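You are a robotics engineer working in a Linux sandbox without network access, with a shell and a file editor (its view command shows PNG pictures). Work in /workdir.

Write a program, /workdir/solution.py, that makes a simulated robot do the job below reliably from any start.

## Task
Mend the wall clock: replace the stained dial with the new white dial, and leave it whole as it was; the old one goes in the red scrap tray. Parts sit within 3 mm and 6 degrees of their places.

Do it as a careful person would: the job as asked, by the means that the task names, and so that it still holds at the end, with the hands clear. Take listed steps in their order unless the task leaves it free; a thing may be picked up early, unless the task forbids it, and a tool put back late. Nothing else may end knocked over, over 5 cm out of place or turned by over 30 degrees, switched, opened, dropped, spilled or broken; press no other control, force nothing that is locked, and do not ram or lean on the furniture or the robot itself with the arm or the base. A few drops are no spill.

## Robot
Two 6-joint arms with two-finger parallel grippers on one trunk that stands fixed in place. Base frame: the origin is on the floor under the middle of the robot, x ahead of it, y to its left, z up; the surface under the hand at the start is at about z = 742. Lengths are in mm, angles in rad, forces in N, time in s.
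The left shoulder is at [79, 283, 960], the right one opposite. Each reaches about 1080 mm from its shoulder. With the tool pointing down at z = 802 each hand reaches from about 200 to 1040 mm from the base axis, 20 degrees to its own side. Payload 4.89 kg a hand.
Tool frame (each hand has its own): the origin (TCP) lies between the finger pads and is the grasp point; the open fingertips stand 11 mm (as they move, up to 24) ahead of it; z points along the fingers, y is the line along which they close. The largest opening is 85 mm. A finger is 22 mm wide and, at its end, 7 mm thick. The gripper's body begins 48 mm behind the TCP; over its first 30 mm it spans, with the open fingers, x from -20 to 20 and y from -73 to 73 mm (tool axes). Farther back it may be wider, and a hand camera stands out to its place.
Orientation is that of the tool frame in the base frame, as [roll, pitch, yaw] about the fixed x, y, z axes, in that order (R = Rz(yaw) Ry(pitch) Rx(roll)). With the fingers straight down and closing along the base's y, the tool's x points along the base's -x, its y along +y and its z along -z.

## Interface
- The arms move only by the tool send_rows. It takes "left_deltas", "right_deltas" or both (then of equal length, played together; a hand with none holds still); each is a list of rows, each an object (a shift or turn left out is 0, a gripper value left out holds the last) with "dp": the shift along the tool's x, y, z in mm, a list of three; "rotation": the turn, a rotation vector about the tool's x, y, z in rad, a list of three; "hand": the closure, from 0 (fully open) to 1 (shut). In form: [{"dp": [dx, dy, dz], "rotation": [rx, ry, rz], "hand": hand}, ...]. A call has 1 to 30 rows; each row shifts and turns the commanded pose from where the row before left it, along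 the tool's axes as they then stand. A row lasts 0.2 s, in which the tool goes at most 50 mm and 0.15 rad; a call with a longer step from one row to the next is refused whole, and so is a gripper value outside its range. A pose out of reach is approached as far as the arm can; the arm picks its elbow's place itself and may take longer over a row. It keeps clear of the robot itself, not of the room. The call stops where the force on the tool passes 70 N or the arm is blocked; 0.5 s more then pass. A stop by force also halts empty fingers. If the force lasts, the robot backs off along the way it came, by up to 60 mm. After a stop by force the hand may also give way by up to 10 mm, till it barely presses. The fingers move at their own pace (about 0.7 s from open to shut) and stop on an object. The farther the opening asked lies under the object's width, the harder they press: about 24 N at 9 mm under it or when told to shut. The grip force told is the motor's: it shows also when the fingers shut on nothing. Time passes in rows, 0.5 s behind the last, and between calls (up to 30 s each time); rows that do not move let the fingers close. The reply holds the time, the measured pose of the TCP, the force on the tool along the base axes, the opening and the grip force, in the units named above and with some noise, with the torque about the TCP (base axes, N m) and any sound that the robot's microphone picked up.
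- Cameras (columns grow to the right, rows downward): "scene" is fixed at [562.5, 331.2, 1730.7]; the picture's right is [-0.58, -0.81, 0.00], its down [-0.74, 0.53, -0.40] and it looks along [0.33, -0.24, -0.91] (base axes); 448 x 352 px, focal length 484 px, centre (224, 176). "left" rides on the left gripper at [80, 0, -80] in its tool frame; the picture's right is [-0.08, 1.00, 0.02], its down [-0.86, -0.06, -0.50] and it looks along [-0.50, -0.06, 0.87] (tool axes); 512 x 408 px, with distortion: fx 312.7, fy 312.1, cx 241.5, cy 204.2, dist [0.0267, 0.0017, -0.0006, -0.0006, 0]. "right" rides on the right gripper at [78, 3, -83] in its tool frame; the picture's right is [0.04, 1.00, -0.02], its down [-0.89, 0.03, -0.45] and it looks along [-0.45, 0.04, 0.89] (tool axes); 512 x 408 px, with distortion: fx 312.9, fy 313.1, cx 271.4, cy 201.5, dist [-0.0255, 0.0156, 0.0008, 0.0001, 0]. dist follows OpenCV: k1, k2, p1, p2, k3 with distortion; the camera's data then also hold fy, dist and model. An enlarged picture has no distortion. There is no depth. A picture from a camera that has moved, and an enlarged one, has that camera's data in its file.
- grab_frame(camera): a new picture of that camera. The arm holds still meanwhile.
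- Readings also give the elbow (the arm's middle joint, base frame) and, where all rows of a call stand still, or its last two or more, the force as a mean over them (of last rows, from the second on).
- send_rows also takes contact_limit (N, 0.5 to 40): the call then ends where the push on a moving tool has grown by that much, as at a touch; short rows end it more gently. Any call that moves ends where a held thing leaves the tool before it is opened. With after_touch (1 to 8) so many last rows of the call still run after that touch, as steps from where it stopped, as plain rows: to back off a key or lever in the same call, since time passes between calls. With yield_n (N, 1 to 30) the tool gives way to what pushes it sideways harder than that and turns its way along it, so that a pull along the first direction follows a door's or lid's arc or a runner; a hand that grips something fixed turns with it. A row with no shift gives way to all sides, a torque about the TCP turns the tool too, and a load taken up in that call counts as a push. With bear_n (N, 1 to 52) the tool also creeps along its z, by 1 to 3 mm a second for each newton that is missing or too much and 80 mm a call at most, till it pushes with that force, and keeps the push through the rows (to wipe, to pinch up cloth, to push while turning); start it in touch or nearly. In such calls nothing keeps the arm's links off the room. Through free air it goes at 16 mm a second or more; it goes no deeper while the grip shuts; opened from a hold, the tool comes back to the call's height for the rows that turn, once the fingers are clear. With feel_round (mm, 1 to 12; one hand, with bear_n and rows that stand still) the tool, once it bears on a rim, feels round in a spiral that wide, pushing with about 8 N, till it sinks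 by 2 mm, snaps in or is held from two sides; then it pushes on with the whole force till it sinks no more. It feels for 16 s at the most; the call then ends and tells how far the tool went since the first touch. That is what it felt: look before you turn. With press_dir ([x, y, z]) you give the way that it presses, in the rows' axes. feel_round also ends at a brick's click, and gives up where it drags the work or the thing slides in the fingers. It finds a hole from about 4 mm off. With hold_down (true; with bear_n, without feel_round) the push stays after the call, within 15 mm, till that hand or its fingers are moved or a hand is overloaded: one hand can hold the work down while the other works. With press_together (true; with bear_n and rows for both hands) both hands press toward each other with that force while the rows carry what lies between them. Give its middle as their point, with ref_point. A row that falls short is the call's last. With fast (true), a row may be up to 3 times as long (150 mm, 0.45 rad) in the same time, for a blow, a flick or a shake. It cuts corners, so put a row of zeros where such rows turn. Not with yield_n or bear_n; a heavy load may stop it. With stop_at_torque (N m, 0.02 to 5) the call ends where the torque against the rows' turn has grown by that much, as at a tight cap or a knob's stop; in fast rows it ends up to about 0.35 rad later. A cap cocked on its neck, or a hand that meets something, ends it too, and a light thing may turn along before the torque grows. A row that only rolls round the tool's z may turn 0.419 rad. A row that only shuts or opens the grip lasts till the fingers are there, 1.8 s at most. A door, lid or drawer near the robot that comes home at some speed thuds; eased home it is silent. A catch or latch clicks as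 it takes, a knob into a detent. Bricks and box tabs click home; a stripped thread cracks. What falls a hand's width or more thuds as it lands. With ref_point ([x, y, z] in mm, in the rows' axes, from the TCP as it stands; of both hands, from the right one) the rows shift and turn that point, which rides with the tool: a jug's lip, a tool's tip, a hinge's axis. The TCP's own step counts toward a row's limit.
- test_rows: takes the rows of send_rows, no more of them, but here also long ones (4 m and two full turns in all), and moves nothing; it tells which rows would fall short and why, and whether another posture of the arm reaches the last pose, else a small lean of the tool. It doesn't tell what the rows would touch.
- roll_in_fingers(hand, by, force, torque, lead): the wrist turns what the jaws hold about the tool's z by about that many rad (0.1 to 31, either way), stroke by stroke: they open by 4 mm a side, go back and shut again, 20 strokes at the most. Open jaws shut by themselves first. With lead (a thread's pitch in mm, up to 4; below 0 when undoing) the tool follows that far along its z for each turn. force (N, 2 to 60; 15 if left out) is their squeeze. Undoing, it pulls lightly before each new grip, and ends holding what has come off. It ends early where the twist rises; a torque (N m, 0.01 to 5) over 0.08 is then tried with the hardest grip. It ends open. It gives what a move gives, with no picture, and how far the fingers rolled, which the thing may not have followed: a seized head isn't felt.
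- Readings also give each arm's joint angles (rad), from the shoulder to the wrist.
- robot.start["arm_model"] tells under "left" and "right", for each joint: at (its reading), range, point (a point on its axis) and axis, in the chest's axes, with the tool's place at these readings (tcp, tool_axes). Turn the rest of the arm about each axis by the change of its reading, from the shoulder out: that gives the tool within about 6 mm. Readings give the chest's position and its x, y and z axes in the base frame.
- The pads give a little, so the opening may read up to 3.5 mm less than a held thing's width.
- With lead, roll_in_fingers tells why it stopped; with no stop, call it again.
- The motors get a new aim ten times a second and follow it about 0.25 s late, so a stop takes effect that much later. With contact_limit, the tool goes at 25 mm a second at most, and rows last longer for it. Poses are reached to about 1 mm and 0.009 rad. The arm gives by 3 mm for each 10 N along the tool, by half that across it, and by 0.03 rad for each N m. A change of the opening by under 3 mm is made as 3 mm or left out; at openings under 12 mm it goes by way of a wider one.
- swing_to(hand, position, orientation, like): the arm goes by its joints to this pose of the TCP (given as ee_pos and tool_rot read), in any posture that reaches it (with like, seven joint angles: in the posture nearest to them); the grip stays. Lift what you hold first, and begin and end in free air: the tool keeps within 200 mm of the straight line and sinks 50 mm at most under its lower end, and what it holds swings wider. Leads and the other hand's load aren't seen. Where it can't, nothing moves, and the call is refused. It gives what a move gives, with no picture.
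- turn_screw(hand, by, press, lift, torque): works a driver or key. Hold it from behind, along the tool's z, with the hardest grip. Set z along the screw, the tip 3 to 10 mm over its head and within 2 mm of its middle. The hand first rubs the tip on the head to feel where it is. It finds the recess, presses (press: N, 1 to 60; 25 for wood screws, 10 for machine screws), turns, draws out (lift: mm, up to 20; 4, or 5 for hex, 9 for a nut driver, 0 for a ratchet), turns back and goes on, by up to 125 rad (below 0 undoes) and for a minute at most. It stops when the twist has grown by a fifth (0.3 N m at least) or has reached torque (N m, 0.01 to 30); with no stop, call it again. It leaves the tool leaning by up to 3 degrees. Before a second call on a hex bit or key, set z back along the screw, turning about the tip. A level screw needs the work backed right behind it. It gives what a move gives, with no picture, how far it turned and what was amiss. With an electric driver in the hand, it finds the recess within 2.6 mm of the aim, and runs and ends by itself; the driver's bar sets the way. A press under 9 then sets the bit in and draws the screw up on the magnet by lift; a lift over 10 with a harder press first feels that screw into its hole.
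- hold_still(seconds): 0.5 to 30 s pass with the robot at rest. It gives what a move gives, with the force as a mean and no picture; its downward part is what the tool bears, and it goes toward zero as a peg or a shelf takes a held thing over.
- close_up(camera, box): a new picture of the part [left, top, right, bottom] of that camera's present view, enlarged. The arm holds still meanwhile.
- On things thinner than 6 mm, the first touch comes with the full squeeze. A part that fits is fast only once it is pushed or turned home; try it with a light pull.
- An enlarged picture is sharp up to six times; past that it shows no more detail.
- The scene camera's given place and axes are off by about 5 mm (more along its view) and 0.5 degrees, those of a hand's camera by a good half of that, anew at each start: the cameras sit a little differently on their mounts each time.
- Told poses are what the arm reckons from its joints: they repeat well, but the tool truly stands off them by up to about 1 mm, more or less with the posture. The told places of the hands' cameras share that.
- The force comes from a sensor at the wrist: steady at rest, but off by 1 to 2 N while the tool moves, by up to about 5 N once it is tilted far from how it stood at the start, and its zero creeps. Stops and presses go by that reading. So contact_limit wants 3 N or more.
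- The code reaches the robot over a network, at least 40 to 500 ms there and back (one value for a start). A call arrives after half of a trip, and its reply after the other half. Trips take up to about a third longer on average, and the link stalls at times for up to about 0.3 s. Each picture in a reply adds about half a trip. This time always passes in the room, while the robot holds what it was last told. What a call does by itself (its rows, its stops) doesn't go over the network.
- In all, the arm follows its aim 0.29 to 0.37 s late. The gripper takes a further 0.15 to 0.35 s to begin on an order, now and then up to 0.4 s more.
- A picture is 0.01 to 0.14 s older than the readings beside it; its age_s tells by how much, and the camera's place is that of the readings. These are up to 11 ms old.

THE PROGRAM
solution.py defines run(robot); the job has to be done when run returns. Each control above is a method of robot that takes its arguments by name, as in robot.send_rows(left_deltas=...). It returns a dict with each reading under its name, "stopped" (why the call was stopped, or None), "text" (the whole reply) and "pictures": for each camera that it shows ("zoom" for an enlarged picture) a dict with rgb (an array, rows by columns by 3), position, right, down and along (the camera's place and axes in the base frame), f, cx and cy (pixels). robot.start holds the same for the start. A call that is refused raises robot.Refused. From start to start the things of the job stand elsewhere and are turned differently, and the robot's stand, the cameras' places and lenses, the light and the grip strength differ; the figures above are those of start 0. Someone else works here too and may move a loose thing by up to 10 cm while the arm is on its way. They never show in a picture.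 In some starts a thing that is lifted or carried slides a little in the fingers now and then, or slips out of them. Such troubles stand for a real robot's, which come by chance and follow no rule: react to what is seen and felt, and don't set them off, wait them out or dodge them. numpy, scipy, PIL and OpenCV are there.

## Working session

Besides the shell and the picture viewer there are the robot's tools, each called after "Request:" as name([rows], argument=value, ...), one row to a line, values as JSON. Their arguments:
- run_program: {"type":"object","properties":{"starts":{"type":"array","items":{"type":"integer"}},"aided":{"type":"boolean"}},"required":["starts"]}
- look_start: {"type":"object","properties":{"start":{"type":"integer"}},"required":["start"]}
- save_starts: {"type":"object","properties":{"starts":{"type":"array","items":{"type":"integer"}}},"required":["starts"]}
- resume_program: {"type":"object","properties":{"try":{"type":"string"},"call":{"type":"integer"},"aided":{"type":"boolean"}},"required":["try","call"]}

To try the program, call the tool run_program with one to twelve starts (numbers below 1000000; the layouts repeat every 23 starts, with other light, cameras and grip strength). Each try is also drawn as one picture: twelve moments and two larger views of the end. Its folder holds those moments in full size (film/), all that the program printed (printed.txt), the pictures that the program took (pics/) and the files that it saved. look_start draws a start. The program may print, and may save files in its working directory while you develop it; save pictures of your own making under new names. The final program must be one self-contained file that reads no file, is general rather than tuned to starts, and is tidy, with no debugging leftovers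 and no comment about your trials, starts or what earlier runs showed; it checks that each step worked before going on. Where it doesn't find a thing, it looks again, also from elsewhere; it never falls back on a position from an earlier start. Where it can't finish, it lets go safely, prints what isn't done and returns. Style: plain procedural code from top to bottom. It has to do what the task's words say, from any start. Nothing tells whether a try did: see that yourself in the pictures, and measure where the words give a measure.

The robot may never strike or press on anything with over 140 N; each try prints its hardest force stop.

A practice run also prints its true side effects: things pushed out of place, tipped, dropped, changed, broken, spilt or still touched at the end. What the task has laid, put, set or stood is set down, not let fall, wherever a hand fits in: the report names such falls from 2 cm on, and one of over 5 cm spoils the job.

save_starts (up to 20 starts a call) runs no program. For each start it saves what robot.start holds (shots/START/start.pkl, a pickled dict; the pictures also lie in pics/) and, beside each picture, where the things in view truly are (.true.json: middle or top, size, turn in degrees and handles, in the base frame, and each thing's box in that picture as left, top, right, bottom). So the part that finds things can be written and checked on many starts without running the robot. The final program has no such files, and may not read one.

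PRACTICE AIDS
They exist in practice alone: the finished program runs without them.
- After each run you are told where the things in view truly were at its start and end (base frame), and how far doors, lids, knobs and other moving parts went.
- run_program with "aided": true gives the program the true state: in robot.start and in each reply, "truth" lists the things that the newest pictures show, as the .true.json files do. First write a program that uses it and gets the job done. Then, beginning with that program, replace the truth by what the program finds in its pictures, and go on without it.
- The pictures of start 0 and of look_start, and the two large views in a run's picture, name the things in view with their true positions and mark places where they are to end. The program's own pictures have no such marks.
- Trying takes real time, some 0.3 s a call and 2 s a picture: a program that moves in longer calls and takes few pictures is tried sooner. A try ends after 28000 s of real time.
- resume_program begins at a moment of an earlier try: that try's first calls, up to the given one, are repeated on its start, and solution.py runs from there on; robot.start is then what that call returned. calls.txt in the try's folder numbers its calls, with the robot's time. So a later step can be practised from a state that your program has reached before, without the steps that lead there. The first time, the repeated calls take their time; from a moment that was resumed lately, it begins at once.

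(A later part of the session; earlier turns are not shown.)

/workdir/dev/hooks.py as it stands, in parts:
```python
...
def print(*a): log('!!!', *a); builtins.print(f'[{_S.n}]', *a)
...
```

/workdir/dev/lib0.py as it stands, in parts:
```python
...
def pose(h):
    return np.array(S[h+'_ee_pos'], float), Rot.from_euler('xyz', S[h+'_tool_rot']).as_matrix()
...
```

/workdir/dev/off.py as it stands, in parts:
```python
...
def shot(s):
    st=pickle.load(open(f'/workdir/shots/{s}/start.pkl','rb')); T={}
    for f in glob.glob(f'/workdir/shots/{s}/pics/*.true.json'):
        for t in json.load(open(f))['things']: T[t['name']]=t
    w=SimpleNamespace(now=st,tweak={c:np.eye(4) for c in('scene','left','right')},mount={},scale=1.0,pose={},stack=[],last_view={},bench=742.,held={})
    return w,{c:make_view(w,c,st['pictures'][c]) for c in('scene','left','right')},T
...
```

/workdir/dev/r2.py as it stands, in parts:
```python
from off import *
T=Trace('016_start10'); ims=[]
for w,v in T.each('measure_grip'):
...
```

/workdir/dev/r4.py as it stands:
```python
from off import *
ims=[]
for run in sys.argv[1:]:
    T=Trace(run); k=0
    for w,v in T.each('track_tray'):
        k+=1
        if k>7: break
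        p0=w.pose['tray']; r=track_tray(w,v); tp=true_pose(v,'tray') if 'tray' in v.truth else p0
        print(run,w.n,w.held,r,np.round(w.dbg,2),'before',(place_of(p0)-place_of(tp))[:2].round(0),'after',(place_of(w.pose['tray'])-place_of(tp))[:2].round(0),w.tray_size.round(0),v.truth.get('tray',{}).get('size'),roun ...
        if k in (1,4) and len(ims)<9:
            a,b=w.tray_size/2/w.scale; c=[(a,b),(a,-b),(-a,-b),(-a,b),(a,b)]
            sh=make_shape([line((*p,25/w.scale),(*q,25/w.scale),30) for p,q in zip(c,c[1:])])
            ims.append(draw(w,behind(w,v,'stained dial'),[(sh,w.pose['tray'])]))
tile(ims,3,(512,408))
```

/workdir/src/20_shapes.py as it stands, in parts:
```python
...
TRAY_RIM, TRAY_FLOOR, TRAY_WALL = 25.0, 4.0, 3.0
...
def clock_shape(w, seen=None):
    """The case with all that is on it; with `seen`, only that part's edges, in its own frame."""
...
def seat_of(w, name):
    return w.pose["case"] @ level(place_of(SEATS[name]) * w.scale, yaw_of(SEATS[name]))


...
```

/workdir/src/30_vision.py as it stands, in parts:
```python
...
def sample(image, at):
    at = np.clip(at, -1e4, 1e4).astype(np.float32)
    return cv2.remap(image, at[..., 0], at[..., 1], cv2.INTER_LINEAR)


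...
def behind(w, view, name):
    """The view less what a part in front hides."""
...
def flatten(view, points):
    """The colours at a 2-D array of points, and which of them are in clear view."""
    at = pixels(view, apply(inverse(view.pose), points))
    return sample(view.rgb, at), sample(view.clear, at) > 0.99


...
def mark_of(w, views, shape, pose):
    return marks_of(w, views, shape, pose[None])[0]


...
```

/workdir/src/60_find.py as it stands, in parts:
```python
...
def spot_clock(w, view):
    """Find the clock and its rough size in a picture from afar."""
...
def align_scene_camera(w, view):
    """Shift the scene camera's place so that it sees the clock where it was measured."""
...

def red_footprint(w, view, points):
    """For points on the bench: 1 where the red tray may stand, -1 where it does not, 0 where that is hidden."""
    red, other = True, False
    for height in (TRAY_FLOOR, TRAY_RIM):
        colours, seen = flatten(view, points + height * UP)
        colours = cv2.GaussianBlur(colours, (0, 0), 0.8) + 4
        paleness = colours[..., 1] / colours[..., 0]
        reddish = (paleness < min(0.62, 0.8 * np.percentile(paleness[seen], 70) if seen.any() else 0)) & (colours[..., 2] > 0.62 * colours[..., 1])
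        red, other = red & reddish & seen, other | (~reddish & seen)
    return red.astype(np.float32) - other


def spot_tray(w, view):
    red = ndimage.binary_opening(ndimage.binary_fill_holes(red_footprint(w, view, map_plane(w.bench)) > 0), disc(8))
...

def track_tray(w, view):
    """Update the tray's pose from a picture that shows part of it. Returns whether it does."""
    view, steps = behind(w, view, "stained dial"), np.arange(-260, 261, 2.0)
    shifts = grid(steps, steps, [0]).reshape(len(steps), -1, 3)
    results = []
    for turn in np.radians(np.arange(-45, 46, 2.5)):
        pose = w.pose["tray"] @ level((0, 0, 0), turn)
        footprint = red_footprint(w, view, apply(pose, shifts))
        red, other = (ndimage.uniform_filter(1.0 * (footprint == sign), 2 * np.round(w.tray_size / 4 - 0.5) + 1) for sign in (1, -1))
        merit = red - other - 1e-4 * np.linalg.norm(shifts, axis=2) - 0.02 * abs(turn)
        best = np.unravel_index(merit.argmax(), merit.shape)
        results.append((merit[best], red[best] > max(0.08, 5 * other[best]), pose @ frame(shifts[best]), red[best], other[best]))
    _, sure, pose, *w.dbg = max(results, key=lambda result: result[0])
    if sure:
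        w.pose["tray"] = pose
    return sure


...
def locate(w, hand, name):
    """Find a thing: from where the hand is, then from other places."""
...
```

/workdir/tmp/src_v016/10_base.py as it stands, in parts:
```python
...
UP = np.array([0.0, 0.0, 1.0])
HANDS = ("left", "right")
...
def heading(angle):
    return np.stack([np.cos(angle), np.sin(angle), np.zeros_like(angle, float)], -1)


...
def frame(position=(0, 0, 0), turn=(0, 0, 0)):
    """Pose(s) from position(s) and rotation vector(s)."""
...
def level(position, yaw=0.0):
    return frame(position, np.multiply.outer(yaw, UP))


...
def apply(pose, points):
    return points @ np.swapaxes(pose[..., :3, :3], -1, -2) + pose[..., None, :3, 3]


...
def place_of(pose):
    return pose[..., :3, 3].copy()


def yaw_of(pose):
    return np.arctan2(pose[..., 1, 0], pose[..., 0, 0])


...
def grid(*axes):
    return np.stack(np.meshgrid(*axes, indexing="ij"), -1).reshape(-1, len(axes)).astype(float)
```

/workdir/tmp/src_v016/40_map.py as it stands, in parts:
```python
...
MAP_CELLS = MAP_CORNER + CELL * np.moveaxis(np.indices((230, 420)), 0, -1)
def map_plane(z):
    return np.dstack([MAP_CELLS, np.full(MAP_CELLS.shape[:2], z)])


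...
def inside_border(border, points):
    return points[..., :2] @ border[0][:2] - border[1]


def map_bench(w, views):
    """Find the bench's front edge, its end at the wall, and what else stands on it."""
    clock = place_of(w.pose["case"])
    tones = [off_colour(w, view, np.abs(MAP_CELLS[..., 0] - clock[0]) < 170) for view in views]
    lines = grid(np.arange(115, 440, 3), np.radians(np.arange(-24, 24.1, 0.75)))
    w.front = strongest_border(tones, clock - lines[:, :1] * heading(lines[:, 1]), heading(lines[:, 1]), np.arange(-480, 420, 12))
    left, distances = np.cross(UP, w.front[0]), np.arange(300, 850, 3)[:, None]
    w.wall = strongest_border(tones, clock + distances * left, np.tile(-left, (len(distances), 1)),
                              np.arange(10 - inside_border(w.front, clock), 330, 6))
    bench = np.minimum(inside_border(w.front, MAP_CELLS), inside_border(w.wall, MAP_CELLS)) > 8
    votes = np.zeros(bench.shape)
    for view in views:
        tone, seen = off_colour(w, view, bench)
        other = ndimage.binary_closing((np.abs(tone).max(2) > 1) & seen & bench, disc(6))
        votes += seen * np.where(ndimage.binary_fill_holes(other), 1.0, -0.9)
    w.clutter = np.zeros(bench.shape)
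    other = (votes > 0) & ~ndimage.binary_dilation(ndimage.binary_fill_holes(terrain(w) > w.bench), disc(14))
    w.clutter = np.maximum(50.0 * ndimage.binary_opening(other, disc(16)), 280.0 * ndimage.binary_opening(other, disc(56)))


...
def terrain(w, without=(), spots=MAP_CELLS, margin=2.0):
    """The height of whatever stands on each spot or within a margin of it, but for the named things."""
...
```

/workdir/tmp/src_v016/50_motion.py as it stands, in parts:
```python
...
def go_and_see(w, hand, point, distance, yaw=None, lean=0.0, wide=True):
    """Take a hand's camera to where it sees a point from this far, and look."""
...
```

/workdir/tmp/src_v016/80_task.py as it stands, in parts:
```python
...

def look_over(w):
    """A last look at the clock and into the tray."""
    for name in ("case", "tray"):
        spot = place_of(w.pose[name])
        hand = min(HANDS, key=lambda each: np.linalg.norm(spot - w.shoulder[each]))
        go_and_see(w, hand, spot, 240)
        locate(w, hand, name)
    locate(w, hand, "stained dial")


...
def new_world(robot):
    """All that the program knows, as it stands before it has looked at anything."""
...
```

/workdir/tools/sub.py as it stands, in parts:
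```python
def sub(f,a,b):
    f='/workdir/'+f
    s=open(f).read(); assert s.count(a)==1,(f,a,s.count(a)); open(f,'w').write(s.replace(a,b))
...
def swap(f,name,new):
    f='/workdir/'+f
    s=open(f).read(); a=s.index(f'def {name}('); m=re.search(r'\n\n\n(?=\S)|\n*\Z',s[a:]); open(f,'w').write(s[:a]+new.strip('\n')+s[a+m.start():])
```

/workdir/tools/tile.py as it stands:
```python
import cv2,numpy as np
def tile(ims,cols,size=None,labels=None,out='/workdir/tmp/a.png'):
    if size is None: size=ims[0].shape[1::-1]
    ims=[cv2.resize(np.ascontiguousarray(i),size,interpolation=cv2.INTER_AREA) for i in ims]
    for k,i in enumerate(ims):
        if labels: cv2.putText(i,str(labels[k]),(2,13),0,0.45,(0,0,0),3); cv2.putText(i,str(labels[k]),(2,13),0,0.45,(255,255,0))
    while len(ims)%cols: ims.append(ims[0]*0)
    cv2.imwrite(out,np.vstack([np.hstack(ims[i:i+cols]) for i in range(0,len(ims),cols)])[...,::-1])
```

View /workdir/tmp/a.png

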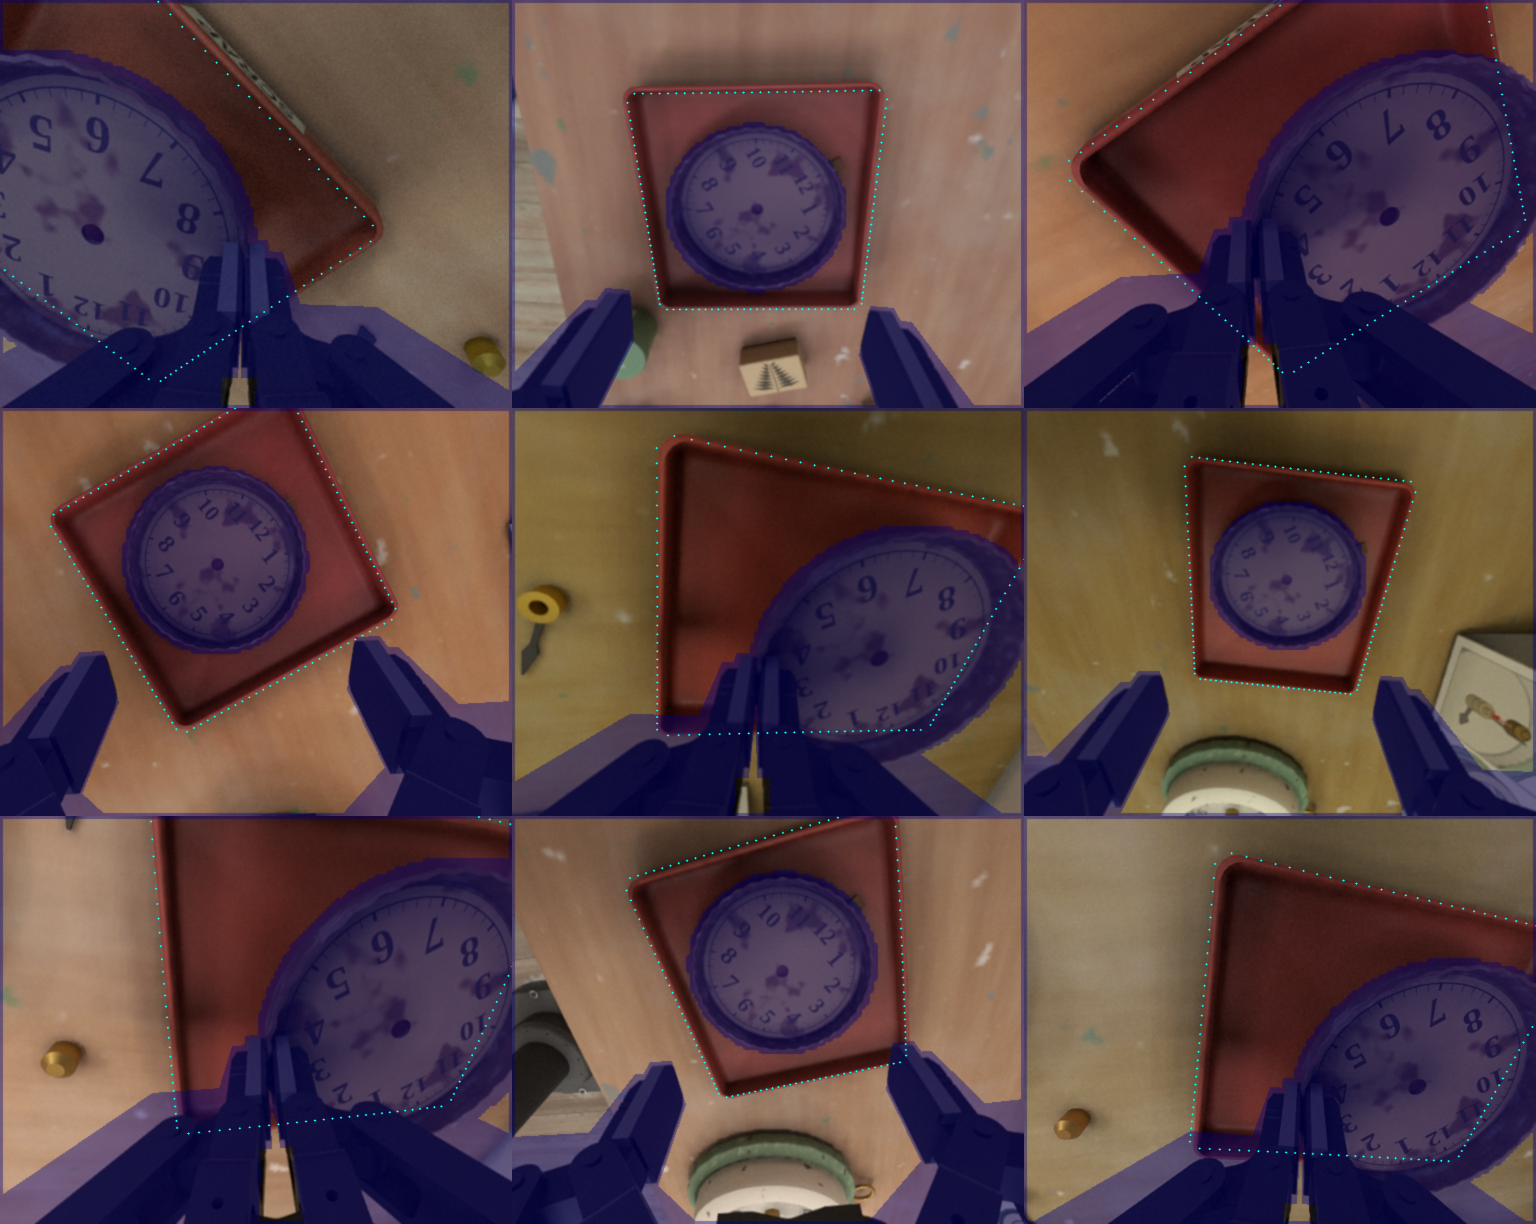

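Request:
save_starts(starts=[23,24,25,26,27,28,29,30,31,32,33,34,46,47,48,49,50,51,52,53])

```text
shots/23: start.pkl, pics/000_scene.true.json, pics/000_right.true.json, pics/000_left.true.json
shots/24: start.pkl, pics/000_scene.true.json, pics/000_right.true.json, pics/000_left.true.json
shots/25: start.pkl, pics/000_scene.true.json, pics/000_right.true.json, pics/000_left.true.json
shots/26: start.pkl, pics/000_scene.true.json, pics/000_right.true.json, pics/000_left.true.json
shots/27: start.pkl, pics/000_scene.true.json, pics/000_right.true.json, pics/000_left.true.json
shots/28: start.pkl, pics/000_scene.true.json, pics/000_right.true.json, pics/000_left.true.json
shots/29: start.pkl, pics/000_scene.true.json, pics/000_right.true.json, pics/000_left.true.json
shots/30: start.pkl, pics/000_scene.true.json, pics/000_right.true.json, pics/000_left.true.json
shots/31: start.pkl, pics/000_scene.true.json, pics/000_right.true.json, pics/000_left.true.json
shots/32: start.pkl, pics/000_scene.true.json, pics/000_right.true.json, pics/000_left.true.json
shots/33: start.pkl, pics/000_scene.true.json, pics/000_right.true.json, pics/000_left.true.json
shots/34: start.pkl, pics/000_scene.true.json, pics/000_right.true.json, pics/000_left.true.json
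shots/46: start.pkl, pics/000_scene.true.json, pics/000_right.true.json, pics/000_left.true.json
shots/47: start.pkl, pics/000_scene.true.json, pics/000_right.true.json, pics/000_left.true.json
shots/48: start.pkl, pics/000_scene.true.json, pics/000_right.true.json, pics/000_left.true.json
shots/49: start.pkl, pics/000_scene.true.json, pics/000_right.true.json, pics/000_left.true.json
shots/50: start.pkl, pics/000_scene.true.json, pics/000_right.true.json, pics/000_left.true.json
shots/51: start.pkl, pics/000_scene.true.json, pics/000_right.true.json, pics/000_left.true.json
shots/52: start.pkl, pics/000_scene.true.json, pics/000_right.true.json, pics/000_left.true.json
shots/53: start.pkl, pics/000_scene.true.json, pics/000_right.true.json, pics/000_left.true.json
```

Request:
save_starts(starts=[54,55,56,57,69,70,71,72,73,74,75,76,77,78,79,80])

```text
shots/54: start.pkl, pics/000_scene.true.json, pics/000_right.true.json, pics/000_left.true.json
shots/55: start.pkl, pics/000_scene.true.json, pics/000_right.true.json, pics/000_left.true.json
shots/56: start.pkl, pics/000_scene.true.json, pics/000_right.true.json, pics/000_left.true.json
shots/57: start.pkl, pics/000_scene.true.json, pics/000_right.true.json, pics/000_left.true.json
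shots/69: start.pkl, pics/000_scene.true.json, pics/000_right.true.json, pics/000_left.true.json
shots/70: start.pkl, pics/000_scene.true.json, pics/000_right.true.json, pics/000_left.true.json
shots/71: start.pkl, pics/000_scene.true.json, pics/000_right.true.json, pics/000_left.true.json
shots/72: start.pkl, pics/000_scene.true.json, pics/000_right.true.json, pics/000_left.true.json
shots/73: start.pkl, pics/000_scene.true.json, pics/000_right.true.json, pics/000_left.true.json
shots/74: start.pkl, pics/000_scene.true.json, pics/000_right.true.json, pics/000_left.true.json
shots/75: start.pkl, pics/000_scene.true.json, pics/000_right.true.json, pics/000_left.true.json
shots/76: start.pkl, pics/000_scene.true.json, pics/000_right.true.json, pics/000_left.true.json
shots/77: start.pkl, pics/000_scene.true.json, pics/000_right.true.json, pics/000_left.true.json
shots/78: start.pkl, pics/000_scene.true.json, pics/000_right.true.json, pics/000_left.true.json
shots/79: start.pkl, pics/000_scene.true.json, pics/000_right.true.json, pics/000_left.true.json
shots/80: start.pkl, pics/000_scene.true.json, pics/000_right.true.json, pics/000_left.true.json
```

```bash
cd /workdir && ls shots | sort -n | tr '\n' ' '; cat dev/t2.py
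```

```text
0 1 2 3 4 5 6 7 8 9 10 11 23 24 25 26 27 28 29 30 31 32 33 34 46 47 48 49 50 51 52 53 54 55 56 57 69 70 71 72 73 74 75 76 77 78 79 80 from off import *
ims=[]
for s in range(12):
    w0,V,T=shot(s); t=time.time()
    w=new_world(SimpleNamespace(start=w0.now)); w.mount=w0.mount
    for h in HANDS: align_to_fingers(w,h,[V[h]])
    ok=spot_clock(w,V['scene']); e=place_of(w.pose['case'])[:2]-T['cream bezel']['centre'][:2]; es=w.scale-T['cream bezel']['size'][0]/174
    w.scale=T['clock case']['size'][1]/229.3; w.bench=T['clock case']['foot_top_z'][0]
    w.pose['case']=level((*T['cream bezel']['centre'][:2],w.bench),np.radians(T['clock case']['yaw']+90)); w.pose.update({n:seat_of(w,n) for n in w.stack})
    w.main = min(HANDS, key=lambda hand: np.linalg.norm(place_of(w.pose["case"]) - w.shoulder[hand]))
    align_scene_camera(w,V['scene'])
    ok2=spot_tray(w,V['scene']) or spot_tray(w,V['left'])
    tr=T.get('scrap'); d=T['white dial']; y=np.radians(d['yaw']+90)
    w.pose['white dial']=level(np.array([*d['centre'][:2],w.bench])-5*heading(y),y)
    map_bench(w,list(V.values()))
    print(s,end=' ')
    if 0: print(s,ok,e.round(),f'{es:.3f}',ok2,(place_of(w.pose['tray'])[:2]-tr['top'][:2]).round(),w.tray_size.round(),np.array(tr['size'])+6,round((np.degrees(yaw_of(w.pose['tray']))-tr['yaw']+45)%90-45,1),f'{time.time()-t:.1f}s',end=' | ')
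    im=flatten(V['scene'],map_plane(w.bench))[0]
    for name,goal in [("bezel", "bench"), ("cap", "bench"), ("minute hand", "bench"), ("hour hand", "bench"),("stained dial", "tray"), ("white dial", "clock"), ("hour hand", "clock"), ("minute hand", "clock"),("cap", "clock"), ("bezel", "clock")]:
      try:
        for k in range(3):
            hand,grip,g2,place=plan_move(w,name,goal)
            if name in DIALS or abs(grip[2,0])>0.01: print(name[:5],hand[0],g2,f'{grip[2,0]:.1f}',end='; ')
            if name in CLICKING and name in w.stack:
                P,(c,)=side_by_side((w.pose[name]@grip)[None],20,*steadying_poses(w,OTHER[hand],name)); p=P[c.argmin()]
                print(f'[{name} {hand[0]} {place_of(w.pose["case"])[:2]} c{c.min():.1f} lean{np.arcsin(p[2,0]):.1f} room{room_between((w.pose[name]@grip)[None],20,p[None])[0,0]:.0f} at{apply(inverse(w.pose["case"])@p,np.array([[-10.5,0,23.7]]))[0].round()} dir{np.degrees(np.arctan2(p[1,2],p[0,2])):.0f} span{posture(w,OTHER[hand],p)[0]:.0f}]',end=' ')
            if name in w.stack: w.stack.remove(name)
            if name=='white dial' and g2=='clock': H=terrain(w)-w.bench
            w.pose[name]=place
            if g2=='clock': w.stack.append(name)
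            if g2==goal: break
      except Setback as e: print('!!',e,end=';')
    print(f'{time.time()-t:.1f}s')
    im[...,1]=np.where((H>0)&(w.clutter==0),im[...,1]*.5+120,im[...,1]); im[...,2]=np.where(w.clutter>0,255,im[...,2]); im[...,0]=np.where(w.clutter>100,0,im[...,0])
    im[np.abs(np.minimum(inside_border(w.front,MAP_CELLS),inside_border(w.wall,MAP_CELLS)))<2.5]=(255,255,0)
    ims.append(im[::-1,::-1].astype(np.uint8))
tile(ims,4,labels=list(range(12)))
```

```bash
cd /workdir/dev && cat > s1.py <<'E'
from off import *
ims=[];L=[]
S=[int(a) for a in sys.argv[2:]]
for s in S:
    w0,V,T=shot(s); t=time.time()
    w=new_world(SimpleNamespace(start=w0.now)); w.mount=w0.mount
    ok=spot_clock(w,V['scene']); e=place_of(w.pose['case'])[:2]-T['cream bezel']['centre'][:2]; es=w.scale-T['cream bezel']['size'][0]/174
    mk=mark_of(w,[V['scene']],clock_shape(w),w.pose['case'])
    w.scale=T['clock case']['size'][1]/229.3; w.bench=T['clock case']['foot_top_z'][0]
    w.pose['case']=level((*T['cream bezel']['centre'][:2],w.bench),np.radians(T['clock case']['yaw']+90)); w.pose.update({n:seat_of(w,n) for n in w.stack})
    align_scene_camera(w,V['scene'])
    ok2=spot_tray(w,V['scene'])
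    tr=T.get('scrap'); d=T['white dial']; y=np.radians(d['yaw']+90)
    w.pose['white dial']=level(np.array([*d['centre'][:2],w.bench])-5*heading(y),y)
    map_bench(w,list(V.values()))
    tp=level((*tr['top'][:2],w.bench),np.radians(tr['yaw'])); st=''
    for c in V:
        col,seen=flatten(V[c],map_plane(w.bench+12)); col=cv2.GaussianBlur(col,(0,0),.8)+4
        o=(np.abs((MAP_CELLS-tp[:2,3])@tp[:2,:2])-np.array(tr['size'][:2])/2).max(-1)
        a,b=seen&(o<-12),seen&(o>15)&(o<90)
        if a.sum()>200 and b.sum()>200:
            p=col[...,1]/col[...,0]; q=col[...,2]/col[...,1]
            st+=f" {c[0]}:in {np.percentile(p[a],[50,95])} b/g {np.percentile(q[a],5):.2f} out {np.percentile(p[b],[5,50])}"
    print(s,int(ok),f'{mk:.2f}',place_of(w.pose['case'])[:2],np.round(d['centre'][:2]),e.round(),int(ok2),*(((place_of(w.pose['tray'])[:2]-tr['top'][:2]).round(),np.sort(w.tray_size).round()-np.sort(tr['size'][:2])-6) if ok2 else ()),st)
    im=flatten(V['scene'],map_plane(w.bench))[0]
    H=terrain(w)-w.bench
    im[...,2]=np.where(w.clutter>0,255,im[...,2]); im[...,0]=np.where(w.clutter>100,0,im[...,0])
    im[np.abs(np.minimum(inside_border(w.front,MAP_CELLS),inside_border(w.wall,MAP_CELLS)))<2.5]=(255,255,0)
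    for n,t in T.items():
        if 'centre' in t and not any(k in n for k in('clock','dial','hand','bezel','scrap')):
            im[np.abs(np.linalg.norm(MAP_CELLS-t['centre'][:2],axis=2)-max(t['size'][:2])/2)<2]=(255,0,0)
    ims.append(im[::-1,::-1].astype(np.uint8))
tile(ims,4,labels=S)
import shutil; shutil.copy('/workdir/tmp/a.png','/workdir/tmp/'+sys.argv[1])
E
(python3 s1.py b.png $(seq 23 34) $(seq 46 51) > ../tmp/o1 2>&1 & python3 s1.py c.png $(seq 52 57) $(seq 69 80) 0 1 > ../tmp/o2 2>&1; wait); cat ../tmp/o1 ../tmp/o2 | sed 's/  */ /g; s/\. / /g; s/\.]/]/g; s/0\././g'
```

```text
23 1 .53 [854 44] [ 885 -181] [-1 -6] 1 [1 0] [-3 -2] s:in [.54 .57] b/g .89 out [.76 .78] l:in [.46 .48] b/g .96 out [.66 .69]
24 1 .55 [890 165] [896 497] [-4 2] 1 [2 1] [-3 -5] s:in [.54 .57] b/g .90 out [.83 .85] r:in [.55 .57] b/g .81 out [.82 .88]
25 1 .55 [821 -47] [ 767 -277] [-0 -9] 1 [ 1 -3] [-4 -4] s:in [.47 .52] b/g .98 out [.9 .92] l:in [.45 .46] b/g 1.11 out [.84 .86]
26 1 .54 [849 141] [ 844 -112] [4 2] 1 [ 0 -1] [-5 -5] s:in [.55 .59] b/g .87 out [.88 .9 ] l:in [.49 .5 ] b/g .84 out [.8 .81]
27 1 .56 [841 129] [ 905 -155] [ 0 -7] 1 [-1 -1] [-1 -1] s:in [.46 .5 ] b/g .80 out [.76 .78] l:in [.45 .47] b/g .61 out [.75 .76]
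28 1 .52 [769 165] [986 -15] [15 -7] 1 [ 1 -1] [-5 -5] s:in [.49 .52] b/g .86 out [.82 .83] l:in [.51 .54] b/g 1.00 out [.87 .89]
29 1 .60 [803 122] [ 831 -143] [ 2 -3] 1 [ 1 -1] [-4 -4] s:in [.57 .61] b/g .78 out [.84 .86] l:in [.5 .53] b/g .73 out [.83 .85]
30 1 .58 [847 167] [960 -95] [-1 6] 1 [-0 -2] [1 1] s:in [.45 .49] b/g .89 out [.68 .7 ] l:in [.49 .51] b/g .83 out [.74 .76]
31 1 .57 [803 170] [ 881 -100] [ 12 -16] 1 [ 0 -3] [-5 -5] s:in [.5 .53] b/g .99 out [.81 .82] l:in [.49 .51] b/g .94 out [.81 .83]
32 1 .64 [737 224] [862 33] [7 2] 1 [-0 -1] [0 2] s:in [.51 .55] b/g .88 out [.71 .73] l:in [.53 .56] b/g .91 out [.78 .81]
33 1 .57 [722 254] [974 75] [-4 0] 1 [ 1 -1] [-4 -3] s:in [.46 .49] b/g .98 out [.77 .79] l:in [.45 .47] b/g .97 out [.75 .78]
34 1 .57 [806 245] [752 -31] [-0 12] 1 [3 0] [-3 -4] s:in [.55 .58] b/g .87 out [.73 .75] l:in [.51 .54] b/g .79 out [.7 .73] r:in [.48 .5 ] b/g .78 out [.68 .74]
46 1 .52 [854 44] [ 885 -181] [-3 -0] 1 [ 2 -1] [2 3] s:in [.45 .47] b/g .98 out [.72 .74] l:in [.45 .47] b/g .96 out [.71 .73]
47 1 .53 [890 165] [896 497] [1 3] 1 [2 4] [-8 -9] s:in [.59 .61] b/g .78 out [.85 .88] r:in [.55 .56] b/g .80 out [.81 .84]
48 1 .53 [821 -47] [ 767 -277] [6 0] 1 [ 3 -1] [-5 -6] s:in [.54 .58] b/g .93 out [.84 .85] l:in [.45 .47] b/g 1.06 out [.78 .8 ]
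49 1 .50 [849 141] [ 844 -112] [-3 13] 1 [ 2 -0] [1 2] s:in [.45 .49] b/g .90 out [.72 .74] l:in [.46 .49] b/g .76 out [.62 .76]
50 1 .53 [841 129] [ 905 -155] [-2 6] 1 [-3 1] [-11 0] s:in [.52 .54] b/g .66 out [.71 .74] l:in [.44 .46] b/g .67 out [.63 .66]
51 1 .52 [769 165] [986 -15] [-4 -4] 1 [-1 0] [-1 -5] s:in [.46 .5 ] b/g 1.01 out [.78 .8 ] l:in [.5 .52] b/g 1.04 out [.78 .8 ]
52 1 .51 [803 122] [ 831 -143] [ -9 -17] 1 [7 2] [-8 -1] s:in [.43 .45] b/g .73 out [.66 .88] l:in [.44 .46] b/g .83 out [.84 .91]
53 1 .56 [847 168] [960 -94] [ 7 -5] 1 [-0 -1] [-2 -2] s:in [.51 .54] b/g .81 out [.72 .74] l:in [.49 .51] b/g .83 out [.73 .75]
54 1 .59 [803 170] [ 881 -100] [-8 -0] 1 [ 0 -1] [-2 -1] s:in [.45 .47] b/g .89 out [.83 .84] l:in [.49 .52] b/g .96 out [.85 .86]
55 1 .64 [737 224] [862 33] [ 0 -7] 1 [ 3 -2] [-10 -8] s:in [.58 .61] b/g .82 out [.92 .93] l:in [.48 .51] b/g .87 out [.82 .85] r:in [.48 .5 ] b/g .91 out [.75 .85]
56 1 .57 [722 254] [974 75] [-2 6] 1 [-1 -1] [ 0 -3] s:in [.44 .47] b/g .87 out [.7 .72] l:in [.45 .47] b/g .83 out [.68 .71]
57 1 .52 [806 245] [752 -31] [ 6 -3] 0 s:in [.58 .62] b/g .92 out [.82 .84] l:in [.5 .54] b/g .79 out [.72 .74]
69 1 .56 [854 44] [ 885 -181] [ 3 10] 1 [1 1] [-4 -4] s:in [.55 .59] b/g .82 out [.88 .91] l:in [.54 .56] b/g .93 out [.84 .88]
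70 1 .52 [890 165] [896 497] [-6 -8] 1 [-2 3] [-1 -2] s:in [.48 .51] b/g .97 out [.75 .77] r:in [.49 .52] b/g .94 out [.78 .81]
71 1 .59 [821 -47] [ 767 -277] [3 5] 1 [-0 -0] [-1 -1] s:in [.48 .52] b/g 1.03 out [.74 .76] l:in [.43 .45] b/g .99 out [.73 .76]
72 1 .49 [849 141] [ 844 -112] [-2 -2] 1 [-5 -2] [-5 -5] s:in [.47 .5 ] b/g .84 out [.79 .8 ] l:in [.48 .5 ] b/g .83 out [.82 .83]
73 1 .52 [841 129] [ 905 -155] [-2 10] 1 [2 2] [-4 -1] s:in [.47 .49] b/g .82 out [.76 .79] l:in [.49 .5 ] b/g .95 out [.72 .76] r:in [.47 .48] b/g .84 out [.66 .74]
74 1 .56 [769 165] [986 -15] [-7 3] 1 [-1 0] [-1 -5] s:in [.47 .51] b/g .89 out [.8 .81] l:in [.43 .45] b/g .82 out [.74 .77]
75 1 .58 [803 122] [ 831 -143] [-10 8] 1 [ 1 -0] [-1 -2] s:in [.47 .51] b/g .74 out [.82 .84] l:in [.45 .48] b/g .79 out [.84 .86]
76 1 .56 [847 167] [960 -95] [ 2 -9] 1 [-1 -3] [-3 -4] s:in [.52 .56] b/g .97 out [.73 .74] l:in [.49 .51] b/g .87 out [.7 .73] r:in [.44 .46] b/g .99 out [.68 .72]
77 1 .56 [803 170] [ 881 -100] [-15 -11] 1 [ 1 -2] [-3 -1] s:in [.46 .49] b/g .90 out [.76 .77] l:in [.54 .61] b/g .97 out [.85 .87]
78 1 .64 [737 224] [862 33] [-2 -2] 1 [ 0 -1] [-3 -1] s:in [.51 .54] b/g .96 out [.81 .83] l:in [.48 .51] b/g .99 out [.83 .85] r:in [.5 .52] b/g .89 out [.85 .94]
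79 1 .60 [722 254] [974 75] [ 3 -3] 1 [-1 -3] [-8 -7] s:in [.51 .55] b/g .84 out [.83 .85] l:in [.56 .59] b/g .84 out [.84 .87]
80 1 .53 [806 245] [752 -31] [ 10 -14] 1 [ 4 -2] [0 0] s:in [.44 .48] b/g .86 out [.7 .72] l:in [.46 .48] b/g .86 out [.73 .78]
0 1 .53 [854 44] [ 885 -181] [6 4] 1 [-1 1] [1 2] s:in [.48 .52] b/g .88 out [.71 .74] l:in [.51 .53] b/g .78 out [.77 .8 ] r:in [.42 .44] b/g .82 out [.7 .75]
1 1 .54 [890 165] [896 497] [-5 11] 1 [-1 5] [-1 -5] s:in [.51 .54] b/g .86 out [.72 .74] r:in [.5 .52] b/g 1.00 out [.75 .78]
```

View /workdir/tmp/b.png

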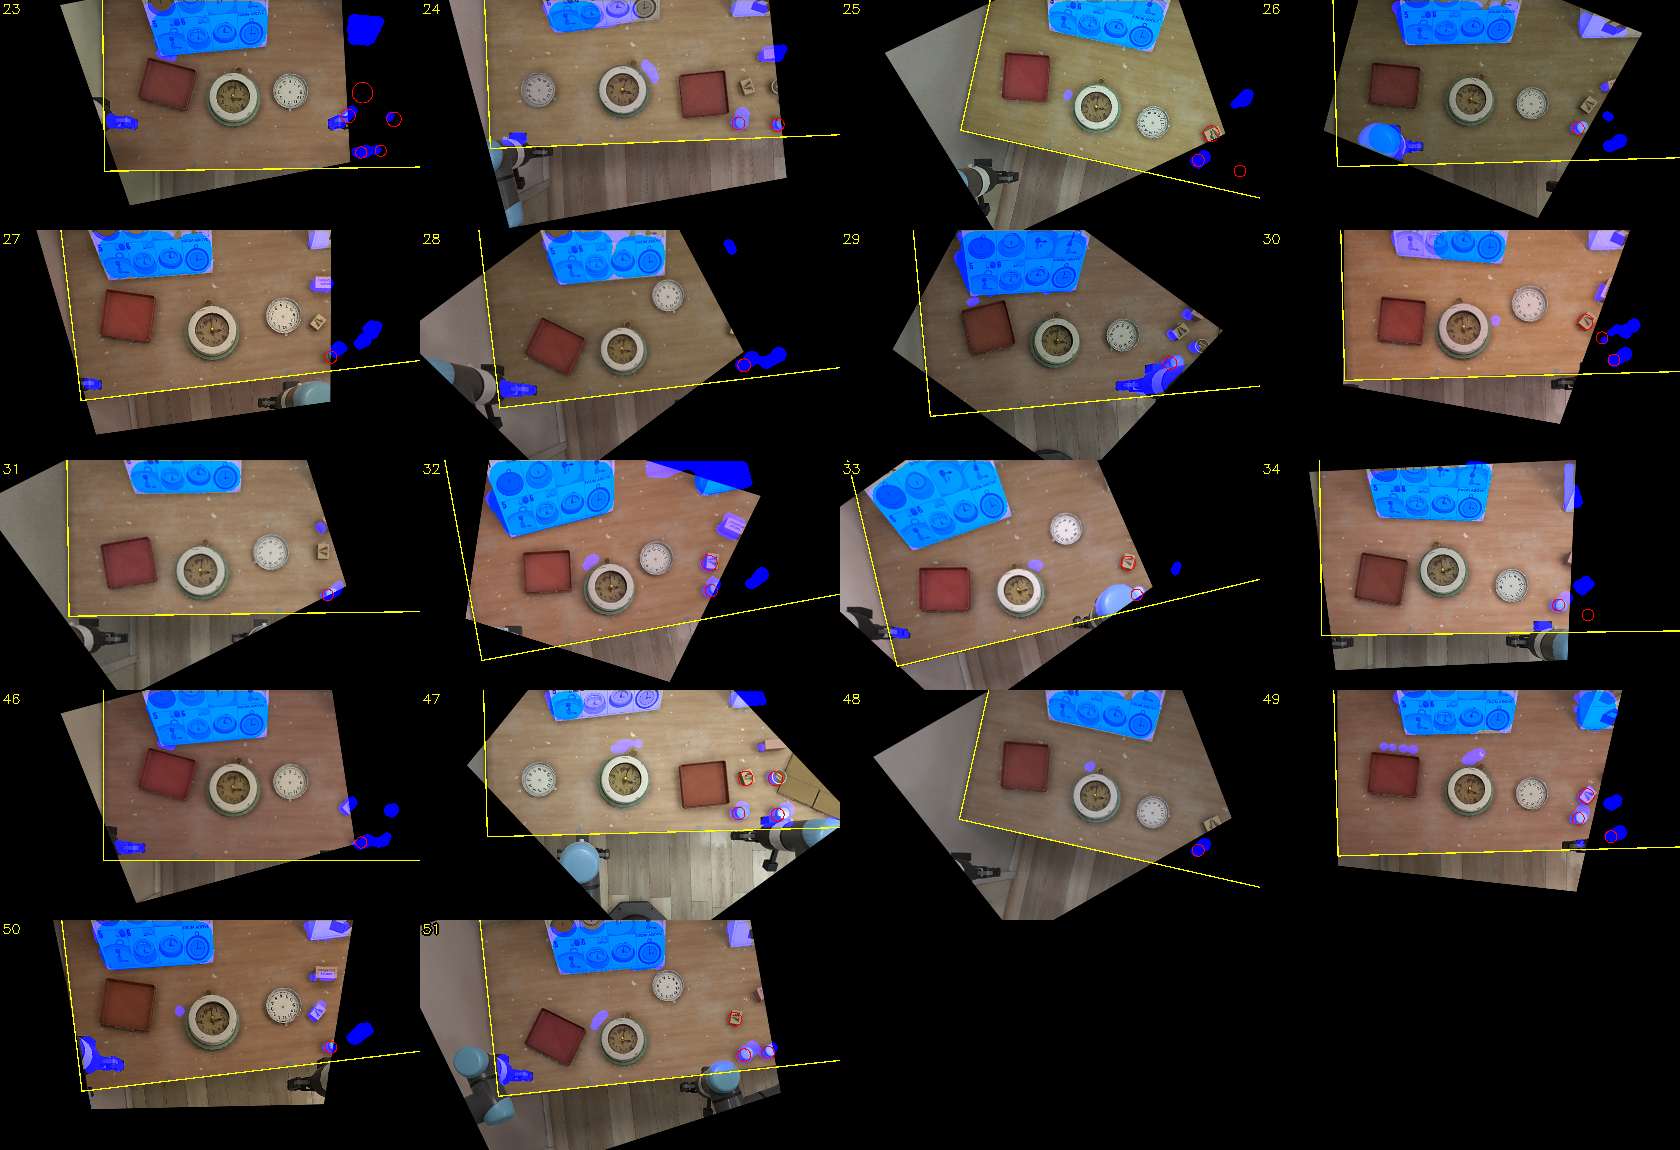

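```bash
cd /workdir && python3 - <<'E'
import sys; sys.path.insert(0,'tools')
from sub import *
f='src/60_find.py'
swap(f,'red_footprint','''def red_footprint(w, view, points):
    """For points on the bench: 1 where the red tray may stand, -1 where it does not, 0 where that is hidden."""
    colours, seen = flatten(view, map_plane(w.bench))
    bare = colours[seen & on_bench(w) & (terrain(w) <= w.bench)] + 4
    limit = 0.82 * np.percentile(bare[:, 1] / bare[:, 0], 65) if len(bare) else 0
    red, other = True, False
    for height in (TRAY_FLOOR, TRAY_RIM):
        colours, seen = flatten(view, points + height * UP)
        colours = cv2.GaussianBlur(colours, (0, 0), 0.8) + 4
        reddish = colours[..., 1] / colours[..., 0] < limit
        red, other = red & reddish & seen, other | (~reddish & seen)
    return red.astype(np.float32) - other
''')
swap(f,'track_tray','''def track_tray(w, view):
    """Update the tray's pose from a picture that shows part of it. Returns whether it does."""
    steps = np.arange(-260, 261, 2.0)
    shifts = grid(steps, steps, [0]).reshape(len(steps), -1, 3)
    footprint = red_footprint(w, behind(w, view, "stained dial"), apply(w.pose["tray"], shifts))
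    results = []
    for turn in level((0, 0, 0), np.radians(np.arange(-45, 46, 2.5))):
        turned = sample(footprint, (apply(turn, shifts)[..., 1::-1] - steps[0]) / 2)
        red, other = (ndimage.uniform_filter(np.maximum(sign * turned, 0), 2 * np.round(w.tray_size / 4 - 0.5) + 1) for sign in (1, -1))
        merit = red - other - 1e-4 * np.linalg.norm(shifts, axis=2) - 0.02 * abs(yaw_of(turn))
        best = np.unravel_index(merit.argmax(), merit.shape)
        results.append((merit[best], red[best] > max(0.08, 4 * other[best]), turn @ frame(shifts[best]), red[best], other[best]))
    _, sure, change, *w.dbg = max(results, key=lambda result: result[0])
    if sure:
        w.pose["tray"] = w.pose["tray"] @ change
    return sure
''')
f='src/40_map.py'
sub(f,'''def map_bench(w, views):''','''def on_bench(w):
    return np.minimum(inside_border(w.front, MAP_CELLS), inside_border(w.wall, MAP_CELLS)) > 8


def map_bench(w, views):''')
sub(f,'''    bench = np.minimum(inside_border(w.front, MAP_CELLS), inside_border(w.wall, MAP_CELLS)) > 8
''','''    bench = on_bench(w)
''')
f='src/80_task.py'
swap(f,'look_over','''def look_over(w):
    """A last look at the clock and into the tray."""
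    for name in ("case", "stained dial"):
        spot = place_of(w.pose[name])
        hand = min(HANDS, key=lambda each: np.linalg.norm(spot - w.shoulder[each]))
        go_and_see(w, hand, spot, 240)
        locate(w, hand, name)
    locate(w, hand, "tray")
''')
sub('dev/s1.py','''    align_scene_camera(w,V['scene'])
''','''    align_scene_camera(w,V['scene']); map_bench(w,list(V.values()))
''')
sub('dev/s1.py','if ok2 else ()),st)','if ok2 else ()),end="; ")')
sub('dev/s1.py',"""print(s,int(ok),f'{mk:.2f}',place_of(w.pose['case'])[:2],np.round(d['centre'][:2]),e.round(),int(ok2)""","print(s,int(ok2)")
sub('dev/off.py','''    align_scene_camera(w,V['scene'])
''','''    align_scene_camera(w,V['scene']); map_bench(w,list(V.values()))
''')
E
cd dev; (python3 s1.py b.png $(seq 23 34) $(seq 46 51) 2 3 4 5 6 7 > ../tmp/o1 2>&1 & python3 s1.py c.png $(seq 52 57) $(seq 69 80) 0 1 8 9 10 11 > ../tmp/o2 2>&1; wait); cat ../tmp/o1 ../tmp/o2 | sed 's/  */ /g; s/\. / /g; s/\.]/]/g; s/0\././g'; echo;  python3 r4.py 016_start{1,2,3,8,10} 015_start{0,4,5,7,9,11} | sed 's/  */ /g; s/before.*after//; s/\] \[1[0-9][0-9].*/]/; s/016_start//' | tr '\n' ';'
```

```text
23 1 [ 1 -0] [0 1]; 24 1 [2 1] [ 2 -1]; 25 1 [ 1 -3] [2 3]; 26 1 [ 0 -1] [1 1]; 27 1 [-0 -1] [0 2]; 28 1 [ 0 -2] [-1 1]; 29 1 [ 1 -1] [ 0 -1]; 30 1 [-0 -2] [-1 0]; 31 1 [ 0 -3] [-1 -1]; 32 1 [-0 -1] [-2 1]; 33 1 [-1 -1] [ 0 -3]; 34 1 [3 0] [-2 -2]; 46 1 [ 2 -0] [2 2]; 47 1 [2 4] [-1 -4]; 48 1 [ 3 -0] [0 0]; 49 1 [ 2 -0] [1 2]; 50 1 [1 0] [-2 0]; 51 1 [-1 0] [-1 -1]; 2 1 [-0 0] [0 1]; 3 1 [-2 0] [2 3]; 4 1 [-0 -1] [2 3]; 5 1 [-2 -2] [-1 -3]; 6 1 [-0 0] [0 0]; 7 1 [-1 -2] [2 1]; 52 1 [2 1] [7 8]; 53 1 [-0 -1] [-2 -2]; 54 1 [ 0 -1] [1 3]; 55 1 [-0 -1] [0 2]; 56 1 [-1 -1] [ 0 -3]; 57 1 [ 2 -1] [-3 -4]; 69 1 [1 1] [3 4]; 70 1 [-2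 3] [ 0 -1]; 71 1 [-1 -0] [0 0]; 72 1 [-5 -2] [-3 -3]; 73 1 [2 3] [-1 3]; 74 1 [-0 -0] [ 1 -1]; 75 1 [1 0] [3 2]; 76 1 [-1 -3] [-3 -4]; 77 1 [ 1 -2] [-1 0]; 78 1 [ 0 -1] [0 2]; 79 1 [-1 -1] [ 0 -3]; 80 1 [ 4 -1] [-1 -1]; 0 1 [-0 1] [0 3]; 1 1 [-1 5] [-2 -5]; 8 1 [ 1 -0] [-1 2]; 9 1 [ 2 -1] [1 2]; 10 1 [ 1 -1] [-4 -3]; 11 1 [-0 -1] [0 0]; 
1 144 stained dial True [0.17 0. ]  [0. 1.];1 296 None True [0.38 0.01]  [-2. 1.];1 299 None True [0.39 0.01]  [-2. 1.];1 301 None True [0.37 0.03]  [0. 3.];1 303 None True [0.39 0. ]  [-2. -1.];1 306 None True [0.38 0.01]  [-2. 1.];1 316 None True [0.39 0. ]  [-2. 1.];2 125 stained dial True [0.22 0. ]  [-3. -2.];2 259 None True [0.45 0. ]  [-1. -0.];2 262 None True [0.45 0.01]  [-1. -0.];2 264 None True [0.49 0. ]  [-3. -2.];2 266 None True [0.44 0. ]  [-1. -2.];2 269 None True [0.43 0.01]  [-1. -0.];2 279 None True [0.46 0. ]  [-1. -0.];3 123 stained dial True [0.32 0. ]  [-1. 1.];3 272 None True [0.46 0. ]  [-1. 1.];3 275 None True [0.47 0. ]  [1. 1.];3 277 None True [0.47 0. ]  [1. 1.];3 279 None True [0.46 0. ]  [1. 1.];3 282 None True [0.46 0. ]  [1. 1.];3 290 None True [0.46 0. ]  [-1. 1.];8 120 stained dial True [0.24 0. ]  [-3. -3.];8 263 None True [0.39 0. ]  [ 0. -1.];8 266 None True [0.41 0. ]  [-2. -1.];8 268 None True [0.4 0. ]  [-2. -1.];8 270 None True [0.4 0. ]  [ 1. -3.];8 282 stained dial True [0.4 0. ]  [-2. -3.];8 300 stained dial True [0.24 0.01]  [-4. -4.];10 121 stained dial True [0.36 0. ]  [-3. -5.];10 123 stained dial True [0.31 0. ]  [-3. -5.];10 298 None True [0.47 0. ]  [-1. -1.];10 301 None True [0.47 0. ]  [-1. -3.];10 303 None True [0.47 0. ]  [-1. -1.];10 305 None True [0.46 0. ]  [-1. -3.];10 308 None True [0.46 0. ]  [-1. -3.];015_start0 123 stained dial True [0.24 0. ]  [0. 1.] [201. 165.];015_start4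 137 stained dial True [0.27 0. ]  [-3. -1.];015_start5 126 stained dial True [0.29 0. ]  [-2. -2.];015_start7 127 stained dial True [0.18 0. ]  [ 3. -1.];015_start9 126 stained dial True [0.29 0. ]  [0. 0.];015_start11 123 stained dial True [0.25 0. ]  [2. 0.];
```

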